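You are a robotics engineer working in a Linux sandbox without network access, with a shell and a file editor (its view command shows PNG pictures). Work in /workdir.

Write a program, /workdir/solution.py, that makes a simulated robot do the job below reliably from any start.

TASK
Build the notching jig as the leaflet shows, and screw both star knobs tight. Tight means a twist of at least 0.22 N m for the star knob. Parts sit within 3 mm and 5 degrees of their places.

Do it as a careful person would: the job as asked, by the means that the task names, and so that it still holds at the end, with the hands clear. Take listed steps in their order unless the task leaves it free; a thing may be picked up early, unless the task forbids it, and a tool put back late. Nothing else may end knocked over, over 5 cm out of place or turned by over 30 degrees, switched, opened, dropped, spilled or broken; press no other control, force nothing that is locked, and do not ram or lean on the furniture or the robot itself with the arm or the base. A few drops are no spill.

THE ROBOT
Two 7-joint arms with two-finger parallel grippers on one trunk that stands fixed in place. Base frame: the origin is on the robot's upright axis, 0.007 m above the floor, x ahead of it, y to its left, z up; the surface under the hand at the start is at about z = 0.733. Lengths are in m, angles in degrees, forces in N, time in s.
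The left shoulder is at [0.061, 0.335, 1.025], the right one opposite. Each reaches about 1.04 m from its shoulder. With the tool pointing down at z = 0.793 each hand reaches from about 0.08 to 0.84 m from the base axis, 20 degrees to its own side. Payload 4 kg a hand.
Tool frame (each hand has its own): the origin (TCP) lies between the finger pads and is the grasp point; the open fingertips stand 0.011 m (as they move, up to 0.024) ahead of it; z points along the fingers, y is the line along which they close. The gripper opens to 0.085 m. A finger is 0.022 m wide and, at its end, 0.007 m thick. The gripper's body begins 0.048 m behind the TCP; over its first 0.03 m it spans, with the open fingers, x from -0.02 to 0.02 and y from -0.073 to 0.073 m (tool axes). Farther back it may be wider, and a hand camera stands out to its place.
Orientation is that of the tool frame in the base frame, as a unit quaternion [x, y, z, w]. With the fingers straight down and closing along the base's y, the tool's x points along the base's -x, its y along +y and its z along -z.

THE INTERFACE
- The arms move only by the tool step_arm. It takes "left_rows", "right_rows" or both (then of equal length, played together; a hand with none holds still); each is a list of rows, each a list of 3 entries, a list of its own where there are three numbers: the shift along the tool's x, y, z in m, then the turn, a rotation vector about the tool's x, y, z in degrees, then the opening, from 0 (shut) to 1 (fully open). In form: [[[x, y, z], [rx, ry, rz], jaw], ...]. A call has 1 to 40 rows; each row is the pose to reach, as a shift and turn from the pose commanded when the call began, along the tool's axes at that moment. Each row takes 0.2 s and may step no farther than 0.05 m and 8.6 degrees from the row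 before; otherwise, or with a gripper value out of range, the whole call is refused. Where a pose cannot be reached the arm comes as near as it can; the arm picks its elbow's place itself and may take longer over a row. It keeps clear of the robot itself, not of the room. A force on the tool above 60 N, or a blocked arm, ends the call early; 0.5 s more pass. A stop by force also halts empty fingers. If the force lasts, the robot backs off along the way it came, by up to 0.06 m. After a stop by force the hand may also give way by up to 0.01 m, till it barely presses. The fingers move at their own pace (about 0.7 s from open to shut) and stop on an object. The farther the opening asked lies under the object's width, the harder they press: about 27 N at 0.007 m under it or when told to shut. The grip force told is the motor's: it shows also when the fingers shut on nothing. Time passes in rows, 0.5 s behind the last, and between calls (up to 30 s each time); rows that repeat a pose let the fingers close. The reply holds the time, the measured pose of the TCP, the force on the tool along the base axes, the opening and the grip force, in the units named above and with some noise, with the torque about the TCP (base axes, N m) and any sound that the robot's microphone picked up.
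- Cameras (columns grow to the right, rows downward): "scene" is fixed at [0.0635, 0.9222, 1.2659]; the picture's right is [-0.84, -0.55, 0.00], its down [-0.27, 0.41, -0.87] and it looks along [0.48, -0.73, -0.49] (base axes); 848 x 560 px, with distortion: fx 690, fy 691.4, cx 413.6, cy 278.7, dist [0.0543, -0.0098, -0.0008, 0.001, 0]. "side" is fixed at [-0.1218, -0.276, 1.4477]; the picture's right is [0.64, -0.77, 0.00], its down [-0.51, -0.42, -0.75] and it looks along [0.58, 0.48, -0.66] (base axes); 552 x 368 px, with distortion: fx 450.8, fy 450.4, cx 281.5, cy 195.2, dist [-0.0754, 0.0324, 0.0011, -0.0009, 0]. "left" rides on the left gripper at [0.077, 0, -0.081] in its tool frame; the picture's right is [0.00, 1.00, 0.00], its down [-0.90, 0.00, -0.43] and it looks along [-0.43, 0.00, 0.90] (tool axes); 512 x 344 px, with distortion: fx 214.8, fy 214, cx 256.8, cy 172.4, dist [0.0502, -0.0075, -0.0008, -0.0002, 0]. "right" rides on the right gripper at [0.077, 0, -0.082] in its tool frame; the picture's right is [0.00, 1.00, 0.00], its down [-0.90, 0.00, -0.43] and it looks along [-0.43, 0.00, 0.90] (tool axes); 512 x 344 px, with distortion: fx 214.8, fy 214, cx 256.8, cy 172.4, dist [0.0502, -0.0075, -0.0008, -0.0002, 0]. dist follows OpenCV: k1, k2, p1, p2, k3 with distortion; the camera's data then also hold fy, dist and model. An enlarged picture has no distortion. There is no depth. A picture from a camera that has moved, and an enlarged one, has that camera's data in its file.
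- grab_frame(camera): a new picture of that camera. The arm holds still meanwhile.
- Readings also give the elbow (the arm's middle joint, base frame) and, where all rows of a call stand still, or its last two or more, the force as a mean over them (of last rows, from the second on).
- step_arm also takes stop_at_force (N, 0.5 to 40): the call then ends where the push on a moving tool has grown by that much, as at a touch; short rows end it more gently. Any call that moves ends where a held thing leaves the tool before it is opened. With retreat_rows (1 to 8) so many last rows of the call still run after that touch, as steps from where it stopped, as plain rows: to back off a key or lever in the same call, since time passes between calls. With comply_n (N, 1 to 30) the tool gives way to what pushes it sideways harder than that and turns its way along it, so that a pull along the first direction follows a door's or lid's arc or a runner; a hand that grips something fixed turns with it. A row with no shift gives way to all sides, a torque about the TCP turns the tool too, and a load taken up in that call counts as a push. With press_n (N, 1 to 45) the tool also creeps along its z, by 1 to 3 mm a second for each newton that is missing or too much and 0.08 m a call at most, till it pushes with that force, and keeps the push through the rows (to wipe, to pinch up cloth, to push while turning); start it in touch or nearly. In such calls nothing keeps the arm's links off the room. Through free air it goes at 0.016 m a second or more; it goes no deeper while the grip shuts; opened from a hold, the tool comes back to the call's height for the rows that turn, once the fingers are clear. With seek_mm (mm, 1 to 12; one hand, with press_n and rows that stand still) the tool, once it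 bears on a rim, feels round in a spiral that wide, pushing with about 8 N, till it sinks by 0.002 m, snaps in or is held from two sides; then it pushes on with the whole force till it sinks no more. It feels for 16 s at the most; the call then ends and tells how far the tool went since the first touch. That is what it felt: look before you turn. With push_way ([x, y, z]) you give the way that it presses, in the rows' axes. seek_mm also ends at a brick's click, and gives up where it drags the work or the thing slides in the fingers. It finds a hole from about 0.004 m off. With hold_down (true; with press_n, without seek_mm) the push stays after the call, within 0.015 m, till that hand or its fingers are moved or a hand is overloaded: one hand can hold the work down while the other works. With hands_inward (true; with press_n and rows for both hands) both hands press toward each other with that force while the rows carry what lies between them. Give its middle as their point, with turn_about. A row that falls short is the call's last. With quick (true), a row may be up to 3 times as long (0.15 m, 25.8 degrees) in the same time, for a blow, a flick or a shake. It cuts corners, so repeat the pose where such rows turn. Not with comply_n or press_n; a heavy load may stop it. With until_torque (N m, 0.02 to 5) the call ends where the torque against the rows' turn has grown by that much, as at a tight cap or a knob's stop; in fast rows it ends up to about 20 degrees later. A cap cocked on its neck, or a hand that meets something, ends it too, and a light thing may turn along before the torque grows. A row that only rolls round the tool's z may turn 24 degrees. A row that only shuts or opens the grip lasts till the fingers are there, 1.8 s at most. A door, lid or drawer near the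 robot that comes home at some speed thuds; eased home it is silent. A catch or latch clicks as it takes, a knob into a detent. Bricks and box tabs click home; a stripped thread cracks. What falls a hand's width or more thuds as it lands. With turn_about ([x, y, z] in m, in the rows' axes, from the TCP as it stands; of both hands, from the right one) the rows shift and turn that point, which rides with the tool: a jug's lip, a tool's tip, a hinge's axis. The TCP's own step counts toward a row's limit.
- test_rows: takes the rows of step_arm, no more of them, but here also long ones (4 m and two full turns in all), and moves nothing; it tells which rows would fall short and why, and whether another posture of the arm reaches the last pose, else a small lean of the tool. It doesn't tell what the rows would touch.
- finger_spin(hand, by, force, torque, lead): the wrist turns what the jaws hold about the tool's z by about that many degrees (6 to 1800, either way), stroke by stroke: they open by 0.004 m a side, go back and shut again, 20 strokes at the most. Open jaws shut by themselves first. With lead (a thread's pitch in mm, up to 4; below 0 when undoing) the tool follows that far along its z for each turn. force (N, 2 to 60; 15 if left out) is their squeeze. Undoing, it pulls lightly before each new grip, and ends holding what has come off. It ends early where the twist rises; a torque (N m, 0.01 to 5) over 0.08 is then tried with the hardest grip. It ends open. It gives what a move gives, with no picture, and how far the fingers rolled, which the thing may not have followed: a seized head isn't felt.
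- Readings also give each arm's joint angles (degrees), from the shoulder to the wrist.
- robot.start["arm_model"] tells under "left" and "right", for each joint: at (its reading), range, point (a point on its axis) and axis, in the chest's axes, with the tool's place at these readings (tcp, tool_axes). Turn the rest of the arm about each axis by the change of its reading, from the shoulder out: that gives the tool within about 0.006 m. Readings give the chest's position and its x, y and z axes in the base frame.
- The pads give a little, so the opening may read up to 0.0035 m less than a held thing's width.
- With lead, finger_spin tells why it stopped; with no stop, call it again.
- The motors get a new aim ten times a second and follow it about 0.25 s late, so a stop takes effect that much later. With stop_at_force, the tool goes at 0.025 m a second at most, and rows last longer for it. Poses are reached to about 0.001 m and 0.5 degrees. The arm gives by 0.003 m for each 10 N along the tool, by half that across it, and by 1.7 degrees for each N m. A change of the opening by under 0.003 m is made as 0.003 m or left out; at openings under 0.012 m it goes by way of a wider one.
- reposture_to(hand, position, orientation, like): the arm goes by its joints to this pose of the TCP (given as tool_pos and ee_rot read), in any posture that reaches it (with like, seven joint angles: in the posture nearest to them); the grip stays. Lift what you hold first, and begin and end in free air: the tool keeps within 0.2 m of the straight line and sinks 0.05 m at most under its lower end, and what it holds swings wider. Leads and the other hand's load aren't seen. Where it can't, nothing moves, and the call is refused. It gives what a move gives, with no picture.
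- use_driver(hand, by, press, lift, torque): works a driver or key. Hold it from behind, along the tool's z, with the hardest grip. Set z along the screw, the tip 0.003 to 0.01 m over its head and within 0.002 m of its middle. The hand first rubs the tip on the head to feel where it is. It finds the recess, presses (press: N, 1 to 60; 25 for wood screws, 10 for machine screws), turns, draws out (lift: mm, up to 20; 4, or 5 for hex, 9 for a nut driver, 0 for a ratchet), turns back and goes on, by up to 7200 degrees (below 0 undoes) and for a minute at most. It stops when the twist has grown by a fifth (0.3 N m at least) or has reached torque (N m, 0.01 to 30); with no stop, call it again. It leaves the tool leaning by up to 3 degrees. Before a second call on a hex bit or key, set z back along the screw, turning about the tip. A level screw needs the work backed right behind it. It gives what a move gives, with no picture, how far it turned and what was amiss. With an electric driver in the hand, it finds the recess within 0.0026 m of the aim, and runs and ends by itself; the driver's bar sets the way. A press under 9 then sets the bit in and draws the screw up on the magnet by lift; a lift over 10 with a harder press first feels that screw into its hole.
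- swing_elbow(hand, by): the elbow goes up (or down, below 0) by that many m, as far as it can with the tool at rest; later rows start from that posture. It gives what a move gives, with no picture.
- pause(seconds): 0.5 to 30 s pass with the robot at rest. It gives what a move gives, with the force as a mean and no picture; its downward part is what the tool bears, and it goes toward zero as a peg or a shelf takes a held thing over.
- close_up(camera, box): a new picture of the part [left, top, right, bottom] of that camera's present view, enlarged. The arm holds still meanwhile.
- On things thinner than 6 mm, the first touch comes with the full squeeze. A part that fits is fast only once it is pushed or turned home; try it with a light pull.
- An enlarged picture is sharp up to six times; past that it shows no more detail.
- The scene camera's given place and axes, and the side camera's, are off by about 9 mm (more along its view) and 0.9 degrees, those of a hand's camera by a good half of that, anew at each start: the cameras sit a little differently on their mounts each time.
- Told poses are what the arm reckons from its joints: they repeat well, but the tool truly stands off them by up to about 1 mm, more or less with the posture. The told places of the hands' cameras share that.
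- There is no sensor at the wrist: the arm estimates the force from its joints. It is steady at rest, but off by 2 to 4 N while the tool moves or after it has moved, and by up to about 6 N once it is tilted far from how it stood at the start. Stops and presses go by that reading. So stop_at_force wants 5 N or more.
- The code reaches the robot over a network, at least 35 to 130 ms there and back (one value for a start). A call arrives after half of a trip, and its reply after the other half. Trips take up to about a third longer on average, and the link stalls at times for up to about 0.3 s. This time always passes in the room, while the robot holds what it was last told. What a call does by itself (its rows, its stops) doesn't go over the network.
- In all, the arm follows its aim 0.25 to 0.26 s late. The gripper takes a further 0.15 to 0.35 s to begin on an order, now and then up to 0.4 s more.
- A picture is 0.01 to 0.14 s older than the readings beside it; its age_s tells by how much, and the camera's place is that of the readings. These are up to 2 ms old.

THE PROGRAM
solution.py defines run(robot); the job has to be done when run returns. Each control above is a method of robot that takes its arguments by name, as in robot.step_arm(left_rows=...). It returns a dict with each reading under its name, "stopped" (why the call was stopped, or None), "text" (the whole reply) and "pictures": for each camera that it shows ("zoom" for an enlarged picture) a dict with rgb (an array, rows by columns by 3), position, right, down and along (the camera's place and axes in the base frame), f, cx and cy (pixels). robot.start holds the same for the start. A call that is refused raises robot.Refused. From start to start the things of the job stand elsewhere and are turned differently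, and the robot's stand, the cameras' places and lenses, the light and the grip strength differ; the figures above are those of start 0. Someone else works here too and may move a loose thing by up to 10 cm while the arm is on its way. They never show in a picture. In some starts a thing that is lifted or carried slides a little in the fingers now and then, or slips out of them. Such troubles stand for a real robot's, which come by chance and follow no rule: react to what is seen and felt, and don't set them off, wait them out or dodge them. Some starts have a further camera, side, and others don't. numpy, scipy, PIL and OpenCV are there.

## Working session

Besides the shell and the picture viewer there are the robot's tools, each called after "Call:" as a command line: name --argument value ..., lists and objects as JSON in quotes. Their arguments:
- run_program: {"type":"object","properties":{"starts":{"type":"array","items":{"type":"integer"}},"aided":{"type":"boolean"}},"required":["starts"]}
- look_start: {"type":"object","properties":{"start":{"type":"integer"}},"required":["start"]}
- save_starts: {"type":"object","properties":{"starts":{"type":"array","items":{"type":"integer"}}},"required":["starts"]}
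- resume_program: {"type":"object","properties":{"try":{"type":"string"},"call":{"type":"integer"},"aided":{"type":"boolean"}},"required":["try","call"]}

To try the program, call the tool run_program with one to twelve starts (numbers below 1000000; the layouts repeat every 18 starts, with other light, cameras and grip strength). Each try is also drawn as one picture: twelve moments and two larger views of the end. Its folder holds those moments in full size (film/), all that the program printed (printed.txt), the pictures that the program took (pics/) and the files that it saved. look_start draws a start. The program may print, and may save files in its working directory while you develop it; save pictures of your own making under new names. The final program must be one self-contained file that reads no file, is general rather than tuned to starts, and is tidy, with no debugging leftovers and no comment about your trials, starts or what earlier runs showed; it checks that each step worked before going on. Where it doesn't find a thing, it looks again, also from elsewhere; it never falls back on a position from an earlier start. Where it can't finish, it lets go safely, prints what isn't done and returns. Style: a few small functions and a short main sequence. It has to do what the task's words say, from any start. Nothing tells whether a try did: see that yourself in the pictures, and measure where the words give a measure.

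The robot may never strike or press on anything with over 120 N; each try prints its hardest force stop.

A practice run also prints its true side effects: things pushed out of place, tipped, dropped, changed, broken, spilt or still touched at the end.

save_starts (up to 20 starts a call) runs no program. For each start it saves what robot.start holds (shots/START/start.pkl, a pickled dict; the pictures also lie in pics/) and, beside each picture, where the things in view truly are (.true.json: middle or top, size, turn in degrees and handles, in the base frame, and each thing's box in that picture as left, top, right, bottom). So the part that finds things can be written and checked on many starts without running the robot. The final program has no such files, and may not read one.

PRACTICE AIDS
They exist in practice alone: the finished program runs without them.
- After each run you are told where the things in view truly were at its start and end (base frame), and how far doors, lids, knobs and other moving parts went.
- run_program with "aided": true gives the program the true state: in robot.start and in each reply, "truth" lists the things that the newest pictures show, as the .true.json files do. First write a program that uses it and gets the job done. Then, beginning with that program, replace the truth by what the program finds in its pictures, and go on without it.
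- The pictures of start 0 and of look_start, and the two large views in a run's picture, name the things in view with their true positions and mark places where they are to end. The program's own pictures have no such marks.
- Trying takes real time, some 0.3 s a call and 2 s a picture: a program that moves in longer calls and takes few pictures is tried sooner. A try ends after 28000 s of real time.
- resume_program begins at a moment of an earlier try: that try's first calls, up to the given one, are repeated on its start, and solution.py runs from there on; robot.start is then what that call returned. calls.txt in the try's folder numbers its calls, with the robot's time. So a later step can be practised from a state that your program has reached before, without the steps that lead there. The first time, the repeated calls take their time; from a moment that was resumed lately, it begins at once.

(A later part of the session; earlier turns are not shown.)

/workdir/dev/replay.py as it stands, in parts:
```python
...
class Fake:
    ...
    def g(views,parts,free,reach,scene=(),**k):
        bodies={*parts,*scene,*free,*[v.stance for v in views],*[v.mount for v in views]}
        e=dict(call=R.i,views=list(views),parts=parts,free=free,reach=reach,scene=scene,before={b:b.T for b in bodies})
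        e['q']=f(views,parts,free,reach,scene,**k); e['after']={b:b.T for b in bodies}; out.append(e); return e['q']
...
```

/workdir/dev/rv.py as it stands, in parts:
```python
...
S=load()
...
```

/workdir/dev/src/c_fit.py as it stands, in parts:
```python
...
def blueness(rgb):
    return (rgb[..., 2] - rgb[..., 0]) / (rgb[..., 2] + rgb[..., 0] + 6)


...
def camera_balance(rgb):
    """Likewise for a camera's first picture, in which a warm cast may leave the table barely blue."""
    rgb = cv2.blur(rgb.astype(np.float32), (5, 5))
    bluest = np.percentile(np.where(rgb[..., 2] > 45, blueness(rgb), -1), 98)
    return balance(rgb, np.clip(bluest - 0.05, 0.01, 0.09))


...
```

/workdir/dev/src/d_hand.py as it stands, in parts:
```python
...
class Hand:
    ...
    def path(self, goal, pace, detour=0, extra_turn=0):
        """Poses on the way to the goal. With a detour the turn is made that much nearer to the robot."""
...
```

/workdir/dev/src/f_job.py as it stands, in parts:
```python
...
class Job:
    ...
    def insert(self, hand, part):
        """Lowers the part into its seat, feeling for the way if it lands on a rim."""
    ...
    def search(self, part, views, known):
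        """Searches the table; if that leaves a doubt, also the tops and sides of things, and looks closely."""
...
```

```bash
cd /workdir; cat > /tmp/d.py <<'E'
import sys; sys.path.insert(0,'/workdir/dev')
from rv import *
import re,json
from PIL import Image
seen={}
for d in sorted(glob.glob('/workdir/runs/*_start*'))[::-1]+glob.glob('/workdir/shots/*'):
    n=int(re.search(r'(\d+)$',d).group(1))
    if n in seen or not glob.glob(d+'/pics/000_left.png'): continue
    seen[n]=d
rows=[]; ld=lambda f:np.array(Image.open(f).convert('RGB'))
for n,d in sorted(seen.items()):
    for c in ('left','right'):
        raw=ld(f'{d}/pics/000_{c}.png'); g=S.camera_balance(raw); im=raw.astype(np.float32)*g
        t=(S.blueness(cv2.blur(im,(5,5)))>0.15)&(im[...,2]>45); t=cv2.erode(t.astype(np.uint8),np.ones((7,7)))>0
        G=im[...,1]; noise=np.std((S.blueness(im)-S.blueness(cv2.blur(im,(5,5))))[t])
        g1=np.hypot(*np.gradient(G)); g2=np.hypot(*np.gradient(cv2.GaussianBlur(G,(0,0),2)))
        rows.append((n,c[0],np.median(G[t]),noise,np.percentile(g1,99.7)/np.percentile(g2,99.7),(raw.max(2)>=254).mean(),np.log(g[0]*g[2])))
for k,name in zip(range(2,7),('bright','noise','sharp','clipped','green')):
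    rows.sort(key=lambda r:r[k]); f=lambda r:'%d%s %.3g'%(r[0],r[1],r[k])
    print(name,[f(r) for r in rows[:4]],f(rows[len(rows)//2]),[f(r) for r in rows[-4:]])
E
python3 /tmp/d.py
```

```text
bright ['71l 59', '1015l 71', '35l 72', '49l 72'] 12r 99 ['33r 153', '42r 153', '91r 153', '39l 162']
noise ['1018r 0.00253', '91l 0.00267', '59r 0.00285', '15r 0.00286'] 60l 0.00496 ['19l 0.0103', '1015l 0.0104', '24r 0.0108', '76l 0.0115']
sharp ['80l 1.79', '106l 1.79', '17r 1.8', '1019r 1.82'] 87r 2.39 ['82l 3.22', '31l 3.24', '11l 3.31', '48l 3.5']
clipped ['80l 0', '17r 0', '14l 0', '28l 0'] 48r 1.14e-05 ['61r 0.0997', '36r 0.101', '39l 0.103', '22r 0.105']
green ['82l -0.0769', '70r -0.076', '75l -0.0736', '48l -0.0732'] 60r 0.00301 ['1003r 0.0678', '1013r 0.0783', '50l 0.0801', '90r 0.0867']
```

Call:
run_program --starts '[96,97,98,99,100,101,102,103,104,105]'

```text
start 96: the program ran to its end; ended at 1078 s after 539 calls; force stops 0; side effects: none; picture: runs/063_start96/film.png
truly, at the start (base frame, m): jig deck middle [0.414, 0.248, 0.768], turned -86.0 degrees; low bridge middle [0.457, 0.623, 0.751], turned 7.0 degrees; dark index block middle [0.238, 0.234, 0.741], turned 120.0 degrees; notched fence middle [0.367, 0.494, 0.763], turned 21.0 degrees; stop block middle [0.457, -0.03, 0.756], turned -154.0 degrees; washer middle [0.547, 0.037, 0.757], turned -67.0 degrees; washer middle [0.568, -0.013, 0.757], turned -67.0 degrees; star knob middle [0.366, 0.028, 0.744], turned 48.0 degrees; star knob middle [0.387, -0.045, 0.744], turned -44.0 degrees; washer holder middle [0.567, -0.011, 0.746], turned -67.0 degrees; leaflet middle [0.758, 0.288, 0.865], turned -84.0 degrees; dark wedge middle [0.285, 0.7, 0.776], turned -86.0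 degrees
truly, at the end (base frame, m): jig deck middle [0.413, 0.249, 0.768], turned -86.0 degrees; low bridge middle [0.343, 0.245, 0.771], turned -87.0 degrees; dark index block middle [0.465, 0.2, 0.755], turned 94.0 degrees; notched fence middle [0.471, 0.252, 0.783], turned -87.0 degrees; stop block middle [0.467, 0.32, 0.78], turned -177.0 degrees; washer middle [0.479, 0.128, 0.795], turned -6.0 degrees; washer middle [0.463, 0.377, 0.795], turned 56.0 degrees; star knob middle [0.477, 0.129, 0.809], turned 138.0 degrees; star knob middle [0.464, 0.379, 0.809], turned 66.0 degrees; dark wedge middle [0.285, 0.7, 0.776], turned -86.0 degrees; dark wedge middle [0.28, 0.759, 0.776], turned -86.0 degrees; wedge holder middle [0.282, 0.729, 0.747], turned -86.0 degrees
The jig is built and both star knobs are tight.

start 97: the program ran to its end; ended at 1034 s after 547 calls; force stops 0; side effects: none; picture: runs/063_start97/film.png
truly, at the start (base frame, m): jig deck middle [0.389, 0.217, 0.771], turned 180.0 degrees; low bridge middle [0.383, 0.526, 0.754], turned -160.0 degrees; dark index block middle [0.343, -0.044, 0.744], turned -169.0 degrees; notched fence middle [0.433, 0.363, 0.766], turned 10.0 degrees; stop block middle [0.317, -0.163, 0.759], turned -123.0 degrees; washer middle [0.563, 0.028, 0.76], turned -113.0 degrees; washer middle [0.543, -0.021, 0.76], turned -113.0 degrees; star knob middle [0.288, -0.03, 0.747], turned -163.0 degrees; star knob middle [0.409, 0.031, 0.747], turned -88.0 degrees; leaflet middle [0.767, 0.123, 0.868], turned -86.0 degrees; washer holder middle [0.543, -0.02, 0.749], turned -113.0 degrees
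truly, at the end (base frame, m): jig deck middle [0.388, 0.218, 0.771], turned 180.0 degrees; low bridge middle [0.388, 0.288, 0.774], turned 180.0 degrees; dark index block middle [0.336, 0.17, 0.758], turned 180.0 degrees; notched fence middle [0.388, 0.16, 0.786], turned 180.0 degrees; stop block middle [0.456, 0.159, 0.783], turned -90.0 degrees; washer middle [0.263, 0.16, 0.798], turned -144.0 degrees; washer middle [0.513, 0.16, 0.798], turned -73.0 degrees; star knob middle [0.514, 0.159, 0.812], turned -24.0 degrees; star knob middle [0.264, 0.161, 0.812], turned 47.0 degrees; dark wedge middle [0.328, 0.656, 0.779], turned -91.0 degrees; dark wedge middle [0.328, 0.716, 0.779], turned -91.0 degrees; wedge holder middle [0.328, 0.686, 0.75], turned -91.0 degrees
The jig is built and both star knobs are tight.

start 98: the program ran to its end; ended at 1412 s after 746 calls; force stops 0; side effects: none; picture: runs/063_start98/film.png
truly, at the start (base frame, m): jig deck middle [0.425, 0.105, 0.768], turned -174.0 degrees; low bridge middle [0.502, 0.452, 0.75], turned -12.0 degrees; dark index block middle [0.375, -0.027, 0.74], turned 69.0 degrees; notched fence middle [0.485, 0.278, 0.762], turned -9.0 degrees; stop block middle [0.393, -0.237, 0.755], turned 125.0 degrees; washer middle [0.511, -0.084, 0.757], turned -53.0 degrees; washer middle [0.544, -0.127, 0.757], turned -53.0 degrees; star knob middle [0.393, -0.126, 0.744], turned 143.0 degrees; star knob middle [0.556, -0.255, 0.744], turned -62.0 degrees; washer holder middle [0.543, -0.126, 0.746], turned -53.0 degrees; leaflet middle [0.828, 0.201, 0.864], turned -85.0 degrees
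truly, at the end (base frame, m): jig deck middle [0.431, 0.125, 0.768], turned -164.0 degrees; low bridge middle [0.412, 0.193, 0.77], turned 16.0 degrees; dark index block middle [0.394, 0.065, 0.754], turned 16.0 degrees; notched fence middle [0.447, 0.07, 0.782], turned -164.0 degrees; stop block middle [0.512, 0.088, 0.779], turned -74.0 degrees; washer middle [0.567, 0.103, 0.795], turned -2.0 degrees; washer middle [0.327, 0.036, 0.795], turned -43.0 degrees; star knob middle [0.325, 0.035, 0.809], turned -164.0 degrees; star knob middle [0.568, 0.104, 0.809], turned 50.0 degrees; dark wedge middle [0.326, 0.582, 0.775], turned -84.0 degrees; dark wedge middle [0.32, 0.641, 0.775], turned -84.0 degrees; wedge holder middle [0.323, 0.611, 0.746], turned -84.0 degrees
Trouble: the deck is not where it was expected
The jig is built and both star knobs are tight.

start 99: the program ran to its end; ended at 1050 s after 532 calls; force stops 0; side effects: none; picture: runs/063_start99/film.png
truly, at the start (base frame, m): jig deck middle [0.404, 0.029, 0.774], turned 4.0 degrees; low bridge middle [0.472, 0.373, 0.756], turned 4.0 degrees; dark index block middle [0.305, -0.291, 0.746], turned -34.0 degrees; notched fence middle [0.465, 0.23, 0.768], turned 16.0 degrees; stop block middle [0.345, -0.132, 0.761], turned -93.0 degrees; washer middle [0.536, -0.123, 0.763], turned -96.0 degrees; washer middle [0.53, -0.177, 0.763], turned -96.0 degrees; star knob middle [0.566, -0.307, 0.75], turned -97.0 degrees; star knob middle [0.359, -0.232, 0.75], turned -55.0 degrees; leaflet middle [0.743, -0.018, 0.87], turned -95.0 degrees; washer holder middle [0.53, -0.175, 0.752], turned -96.0 degrees
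truly, at the end (base frame, m): jig deck middle [0.406, 0.029, 0.774], turned 3.0 degrees; low bridge middle [0.41, -0.041, 0.776], turned 3.0 degrees; dark index block middle [0.455, 0.08, 0.76], turned 3.0 degrees; notched fence middle [0.403, 0.087, 0.788], turned 3.0 degrees; stop block middle [0.335, 0.083, 0.785], turned -87.0 degrees; washer middle [0.278, 0.08, 0.801], turned -123.0 degrees; washer middle [0.527, 0.094, 0.801], turned -97.0 degrees; star knob middle [0.278, 0.081, 0.815], turned 77.0 degrees; star knob middle [0.528, 0.095, 0.815], turned 74.0 degrees
The jig is built and both star knobs are tight.

start 100: the program ran to its end; ended at 1309 s after 665 calls; force stops 0; side effects: none; picture: runs/063_start100/film.png
truly, at the start (base frame, m): jig deck middle [0.48, 0.294, 0.773], turned -83.0 degrees; low bridge middle [0.513, 0.583, 0.755], turned 29.0 degrees; dark index block middle [0.414, 0.078, 0.745], turned 92.0 degrees; notched fence middle [0.325, 0.393, 0.767], turned -85.0 degrees; stop block middle [0.64, 0.253, 0.76], turned 131.0 degrees; washer middle [0.592, 0.079, 0.762], turned -79.0 degrees; washer middle [0.603, 0.026, 0.762], turned -79.0 degrees; star knob middle [0.49, -0.088, 0.749], turned -155.0 degrees; star knob middle [0.653, 0.189, 0.749], turned 21.0 degrees; dark wedge middle [0.332, 0.74, 0.78], turned -83.0 degrees; wedge holder middle [0.328, 0.77, 0.751], turned -83.0 degrees; dark wedge middle [0.325, 0.799, 0.78], turned -83.0 degrees; washer holder middle [0.602, 0.028, 0.751], turned -79.0 degrees; leaflet middle [0.81, 0.302, 0.869], turned -84.0 degrees
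truly, at the end (base frame, m): jig deck middle [0.484, 0.301, 0.773], turned -85.0 degrees; low bridge middle [0.414, 0.295, 0.775], turned -85.0 degrees; dark index block middle [0.536, 0.254, 0.759], turned -85.0 degrees; notched fence middle [0.541, 0.306, 0.787], turned -85.0 degrees; stop block middle [0.535, 0.374, 0.784], turned 5.0 degrees; washer middle [0.553, 0.182, 0.8], turned -130.0 degrees; washer middle [0.53, 0.431, 0.8], turned 52.0 degrees; star knob middle [0.531, 0.431, 0.814], turned -13.0 degrees; star knob middle [0.552, 0.183, 0.814], turned 134.0 degrees; dark wedge middle [0.332, 0.74, 0.78], turned -83.0 degrees; dark wedge middle [0.325, 0.799, 0.78], turned -83.0 degrees; wedge holder middle [0.328, 0.77, 0.751], turned -83.0 degrees
Trouble: the index block slipped out of the fingers
Trouble: the star knob is not where it was expected
The jig is built and both star knobs are tight.

start 101: the program ran to its end; ended at 1056 s after 531 calls; force stops 0; side effects: none; picture: runs/063_start101/film.png
truly, at the start (base frame, m): jig deck middle [0.408, 0.181, 0.781], turned 94.0 degrees; low bridge middle [0.37, 0.462, 0.763], turned -176.0 degrees; dark index block middle [0.368, -0.059, 0.753], turned 9.0 degrees; notched fence middle [0.353, 0.363, 0.775], turned 7.0 degrees; stop block middle [0.566, 0.273, 0.768], turned -142.0 degrees; washer middle [0.55, -0.052, 0.77], turned -92.0 degrees; washer middle [0.549, -0.106, 0.77], turned -92.0 degrees; star knob middle [0.425, -0.067, 0.757], turned 72.0 degrees; star knob middle [0.292, 0.003, 0.757], turned -163.0 degrees; leaflet middle [0.735, 0.142, 0.877], turned -84.0 degrees; washer holder middle [0.549, -0.104, 0.759], turned -92.0 degrees
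truly, at the end (base frame, m): jig deck middle [0.41, 0.187, 0.781], turned 94.0 degrees; low bridge middle [0.48, 0.192, 0.783], turned 94.0 degrees; dark index block middle [0.359, 0.236, 0.767], turned -86.0 degrees; notched fence middle [0.353, 0.184, 0.795], turned 94.0 degrees; stop block middle [0.357, 0.116, 0.792], turned -176.0 degrees; washer middle [0.361, 0.059, 0.808], turned -11.0 degrees; washer middle [0.345, 0.309, 0.808], turned -130.0 degrees; star knob middle [0.343, 0.308, 0.822], turned 167.0 degrees; star knob middle [0.36, 0.057, 0.822], turned -121.0 degrees; dark wedge middle [0.281, 0.622, 0.788], turned -85.0 degrees; wedge holder middle [0.278, 0.652, 0.759], turned -85.0 degrees
The jig is built and both star knobs are tight.

start 102: the program ran to its end; ended at 1139 s after 569 calls; force stops 0; side effects: none; picture: runs/063_start102/film.png
truly, at the start (base frame, m): jig deck middle [0.454, 0.189, 0.769], turned 27.0 degrees; low bridge middle [0.531, 0.498, 0.751], turned -15.0 degrees; dark index block middle [0.599, 0.02, 0.741], turned -27.0 degrees; notched fence middle [0.385, 0.369, 0.763], turned -176.0 degrees; stop block middle [0.343, -0.195, 0.756], turned 179.0 degrees; washer middle [0.524, -0.035, 0.758], turned -87.0 degrees; washer middle [0.526, -0.089, 0.758], turned -87.0 degrees; star knob middle [0.369, -0.112, 0.745], turned 142.0 degrees; star knob middle [0.386, -0.041, 0.745], turned 4.0 degrees; washer holder middle [0.526, -0.087, 0.747], turned -87.0 degrees; leaflet middle [0.785, 0.084, 0.865], turned -83.0 degrees
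truly, at the end (base frame, m): jig deck middle [0.459, 0.193, 0.769], turned 25.0 degrees; low bridge middle [0.489, 0.129, 0.771], turned 25.0 degrees; dark index block middle [0.487, 0.259, 0.755], turned 25.0 degrees; notched fence middle [0.436, 0.246, 0.783], turned 24.0 degrees; stop block middle [0.374, 0.218, 0.78], turned -66.0 degrees; washer middle [0.549, 0.299, 0.796], turned -19.0 degrees; washer middle [0.322, 0.193, 0.796], turned -89.0 degrees; star knob middle [0.548, 0.297, 0.81], turned -115.0 degrees; star knob middle [0.321, 0.195, 0.81], turned 103.0 degrees; dark wedge middle [0.312, 0.639, 0.776], turned -87.0 degrees; dark wedge middle [0.309, 0.699, 0.776], turned -87.0 degrees; wedge holder middle [0.31, 0.669, 0.747], turned -87.0 degrees
The jig is built and both star knobs are tight.

start 103: the program ran to its end; ended at 1138 s after 565 calls; force stops 0; side effects: none; picture: runs/063_start103/film.png
truly, at the start (base frame, m): jig deck middle [0.472, 0.043, 0.77], turned -92.0 degrees; low bridge middle [0.532, 0.363, 0.752], turned -2.0 degrees; dark index block middle [0.616, 0.002, 0.742], turned 89.0 degrees; notched fence middle [0.437, 0.265, 0.764], turned 168.0 degrees; stop block middle [0.341, -0.104, 0.757], turned 28.0 degrees; washer middle [0.498, -0.206, 0.759], turned -89.0 degrees; washer middle [0.499, -0.26, 0.759], turned -89.0 degrees; star knob middle [0.324, 0.139, 0.746], turned -61.0 degrees; star knob middle [0.412, -0.224, 0.746], turned -108.0 degrees; washer holder middle [0.499, -0.258, 0.748], turned -89.0 degrees; leaflet middle [0.795, 0.026, 0.866], turned -87.0 degrees
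truly, at the end (base frame, m): jig deck middle [0.474, 0.048, 0.77], turned -92.0 degrees; low bridge middle [0.404, 0.05, 0.772], turned -92.0 degrees; dark index block middle [0.52, -0.006, 0.756], turned 88.0 degrees; notched fence middle [0.532, 0.047, 0.784], turned -91.0 degrees; stop block middle [0.534, 0.115, 0.781], turned -2.0 degrees; washer middle [0.529, -0.079, 0.797], turned -26.0 degrees; washer middle [0.536, 0.171, 0.797], turned -18.0 degrees; star knob middle [0.53, -0.079, 0.811], turned -21.0 degrees; star knob middle [0.537, 0.171, 0.811], turned -19.0 degrees; dark wedge middle [0.395, 0.506, 0.777], turned -92.0 degrees; dark wedge middle [0.397, 0.566, 0.777], turned -92.0 degrees; wedge holder middle [0.396, 0.536, 0.748], turned -92.0 degrees; washer holder middle [0.499, -0.258, 0.748], turned -89.0 degrees
Trouble: the star knob is not where it was expected
The jig is built and both star knobs are tight.

start 104: the program ran to its end; ended at 1052 s after 534 calls; force stops 0; side effects: none; picture: runs/063_start104/film.png
truly, at the start (base frame, m): jig deck middle [0.545, 0.065, 0.773], turned 175.0 degrees; low bridge middle [0.521, 0.386, 0.756], turned 157.0 degrees; dark index block middle [0.316, -0.088, 0.746], turned 161.0 degrees; notched fence middle [0.53, 0.252, 0.768], turned 170.0 degrees; stop block middle [0.428, -0.111, 0.761], turned 109.0 degrees; washer middle [0.624, -0.162, 0.762], turned -91.0 degrees; washer middle [0.623, -0.216, 0.762], turned -91.0 degrees; star knob middle [0.336, 0.117, 0.749], turned -20.0 degrees; star knob middle [0.53, -0.139, 0.749], turned 64.0 degrees; washer holder middle [0.623, -0.214, 0.751], turned -91.0 degrees
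truly, at the end (base frame, m): jig deck middle [0.549, 0.065, 0.773], turned 175.0 degrees; low bridge middle [0.555, 0.135, 0.776], turned 175.0 degrees; dark index block middle [0.493, 0.022, 0.76], turned 175.0 degrees; notched fence middle [0.543, 0.007, 0.788], turned 175.0 degrees; stop block middle [0.611, 0.001, 0.785], turned 85.0 degrees; washer middle [0.668, -0.003, 0.8], turned -115.0 degrees; washer middle [0.419, 0.018, 0.8], turned -125.0 degrees; star knob middle [0.42, 0.019, 0.814], turned 40.0 degrees; star knob middle [0.667, -0.003, 0.814], turned -175.0 degrees; dark wedge middle [0.457, 0.544, 0.781], turned -96.0 degrees; dark wedge middle [0.464, 0.604, 0.781], turned -96.0 degrees; wedge holder middle [0.461, 0.574, 0.752], turned -96.0 degrees
The jig is built and both star knobs are tight.

start 105: the program ran to its end; ended at 1145 s after 561 calls; force stops 0; side effects: none; picture: runs/063_start105/film.png
truly, at the start (base frame, m): jig deck middle [0.37, 0.169, 0.776], turned -93.0 degrees; low bridge middle [0.47, 0.528, 0.759], turned 1.0 degrees; dark index block middle [0.699, -0.096, 0.749], turned -46.0 degrees; notched fence middle [0.518, 0.281, 0.771], turned 91.0 degrees; stop block middle [0.555, -0.014, 0.764], turned -3.0 degrees; washer middle [0.514, -0.106, 0.765], turned -100.0 degrees; washer middle [0.504, -0.159, 0.765], turned -100.0 degrees; star knob middle [0.379, -0.15, 0.752], turned -11.0 degrees; star knob middle [0.299, -0.095, 0.752], turned 38.0 degrees; washer holder middle [0.505, -0.158, 0.754], turned -100.0 degrees; leaflet middle [0.767, 0.18, 0.872], turned -90.0 degrees
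truly, at the end (base frame, m): jig deck middle [0.372, 0.173, 0.776], turned -94.0 degrees; low bridge middle [0.302, 0.179, 0.779], turned -94.0 degrees; dark index block middle [0.416, 0.118, 0.763], turned 86.0 degrees; notched fence middle [0.43, 0.168, 0.791], turned -94.0 degrees; stop block middle [0.435, 0.236, 0.788], turned -5.0 degrees; washer middle [0.421, 0.044, 0.803], turned -50.0 degrees; washer middle [0.44, 0.294, 0.803], turned -145.0 degrees; star knob middle [0.439, 0.295, 0.817], turned 121.0 degrees; star knob middle [0.419, 0.046, 0.817], turned 122.0 degrees; dark wedge middle [0.282, 0.596, 0.784], turned -84.0 degrees; dark wedge middle [0.276, 0.656, 0.784], turned -84.0 degrees; wedge holder middle [0.279, 0.626, 0.755], turned -84.0 degrees
The jig is built and both star knobs are tight.
```

```bash
cd /workdir; cat dev/calls.sh; head -c 600 runs/063_start98/calls.txt; echo; grep -n -i "reposture\|stopp\|thud\|click" runs/063_start98/calls.txt | cut -c1-150 | head -40
```

```text
#!/bin/bash
# calls.sh RUN_START a b: the log between two calls
a=${1%%_*}; f=/workdir/runs/$(printf %03d $a)_start${1##*_}/log.txt
awk -v a=$2 -v b=$3 '/^   #/{n=substr($1,2)+0} n>=a&&n<=b' $f | grep -v "^PLAN" | sed -E "s/ t=[0-9.]+//; s/stopped in row ([0-9]+) \((left|right) hand\): /STOP\1 /; s/the force on the tool changed.*/force/; s/ Tz [-0-9.]+//; s/ +/ /g; s/\[ /[/g; s/ \]/]/g; s/ 0\.[0-9]s / /; s/'//g" | cut -c1-${4:-190}
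1 7.9 s reposture_to
2 11.7 s step_arm
3 15.5 s step_arm
4 17.6 s step_arm
5 17.7 s close_up
6 20.0 s step_arm
7 20.1 s close_up
8 22.4 s step_arm
9 22.5 s close_up
10 24.8 s step_arm
11 24.9 s close_up
12 29.8 s reposture_to
13 32.0 s step_arm
14 32.1 s close_up
15 34.4 s step_arm
16 34.5 s close_up
17 36.8 s step_arm
18 36.9 s close_up
19 39.1 s step_arm
20 39.1 s close_up
21 43.9 s step_arm
22 44.0 s close_up
23 47.8 s step_arm
24 49.5 s step_arm
25 49.5 s close_up
26 51.9 s step_arm
27 52.0 s close_up
28 55.8 s step_arm
29 57.5 s step_arm
30 57.5 s close_up
31 61.9 s step_arm
32 63.7 s ste
1:1 7.9 s reposture_to
12:12 29.8 s reposture_to
33:33 66.8 s reposture_to
50:50 151.2 s reposture_to
55:55 162.7 s reposture_to
460:460 909.0 s reposture_to
665:665 1254.8 s reposture_to
746:746 1412.3 s reposture_to
```

View /workdir/runs/063_start98/film.png

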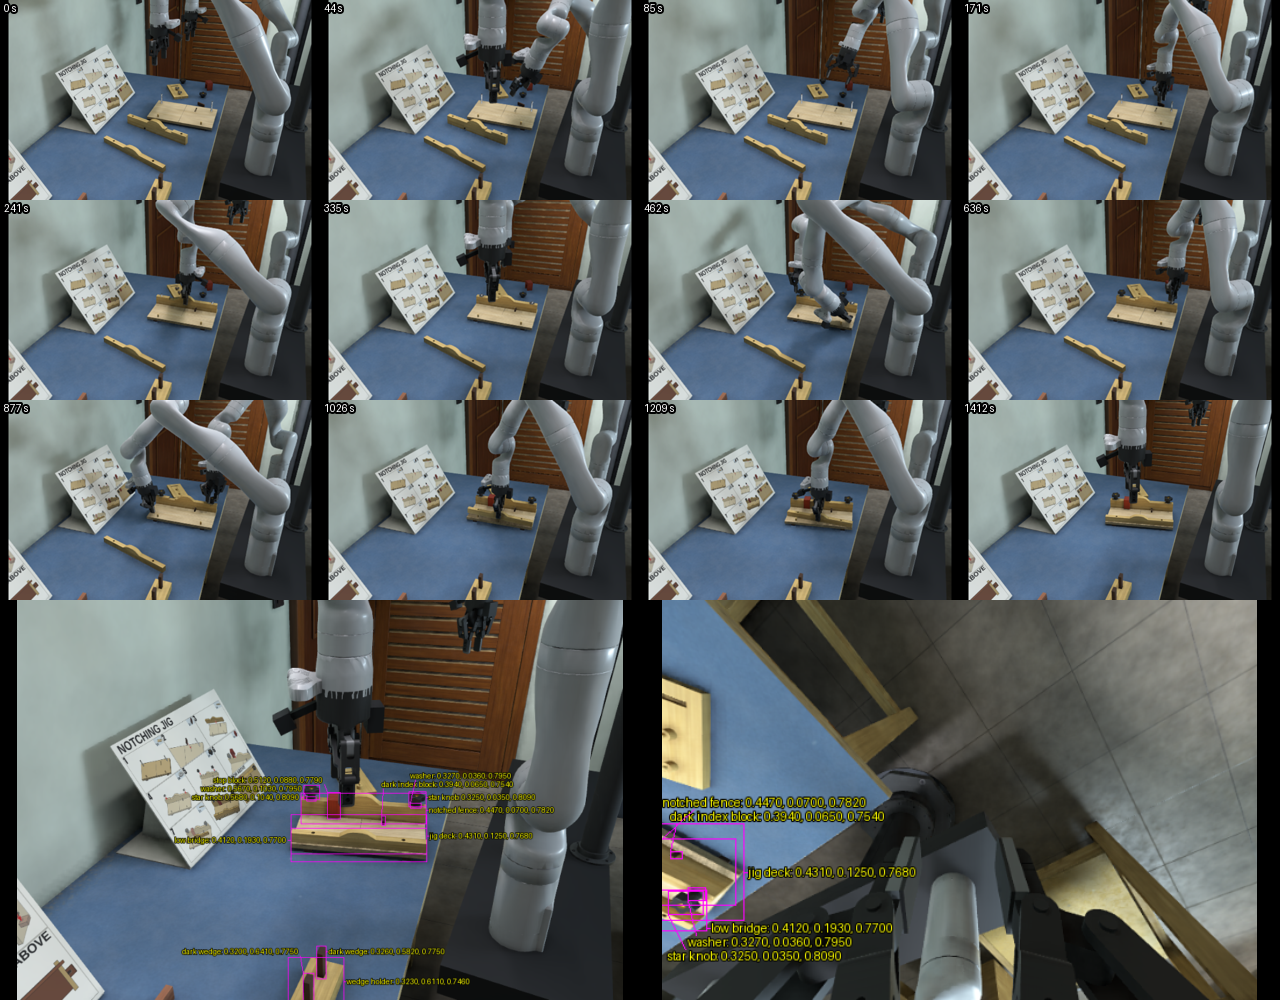

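```bash
cd /workdir; awk '$1>=500 && $1<=668 {if($4!=p){if(p)printf "%s-%s %s@%s; ",a,l,p,t; a=$1; p=$4}; l=$1; t=$2}' runs/063_start98/calls.txt; echo; ls runs/063_start98/pics/*.png | sed 's/.*\///; s/.png//' | awk -F_ '$1>=490' | tr '\n' ' '; cat dev/build.sh; ls dev/tail*
```

```text
500-500 step_arm@968.2; 501-501 close_up@968.2; 502-503 step_arm@974.8; 504-507 close_up@976.2; 508-508 step_arm@977.8; 509-510 close_up@977.9; 511-650 step_arm@1230.4; 651-652 close_up@1230.5; 653-657 step_arm@1242.0; 658-658 close_up@1242.0; 659-659 step_arm@1244.4; 660-660 close_up@1244.4; 661-661 step_arm@1246.9; 662-662 close_up@1247.0; 663-663 step_arm@1249.3; 664-664 close_up@1249.4; 665-665 reposture_to@1254.8; 666-666 step_arm@1257.5; 667-667 close_up@1257.6; 
509_zoom 511_zoom 514_zoom 519_zoom 520_zoom 521_zoom 523_zoom 524_zoom 525_zoom 537_zoom 538_zoom 541_zoom 543_zoom 548_zoom 552_zoom 553_zoom 554_zoom 555_zoom 557_zoom 558_zoom 703_zoom 704_zoom 710_zoom 712_zoom 714_zoom 716_zoom 719_zoom 721_zoom 723_zoom 725_zoom 727_zoom 729_zoom 734_zoom 737_zoom 738_zoom 739_zoom 740_zoom 742_zoom 743_zoom 767_zoom 768_zoom 769_zoom 770_zoom 772_zoom 773_zoom 792_zoom 793_zoom #!/bin/bash
cd /workdir; cat dev/src/*.py > solution.py; for t in "$@"; do cat dev/tail_$t.py >> solution.py; done; python3 -m py_compile solution.py && rm -rf __pycache__
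dev/tail_aided.py
dev/tail_drop.py
dev/tail_log.py
dev/tail_miss.py
dev/tail_r.py
dev/tail_s.py
dev/tail_state.py
dev/tail_x.py
```

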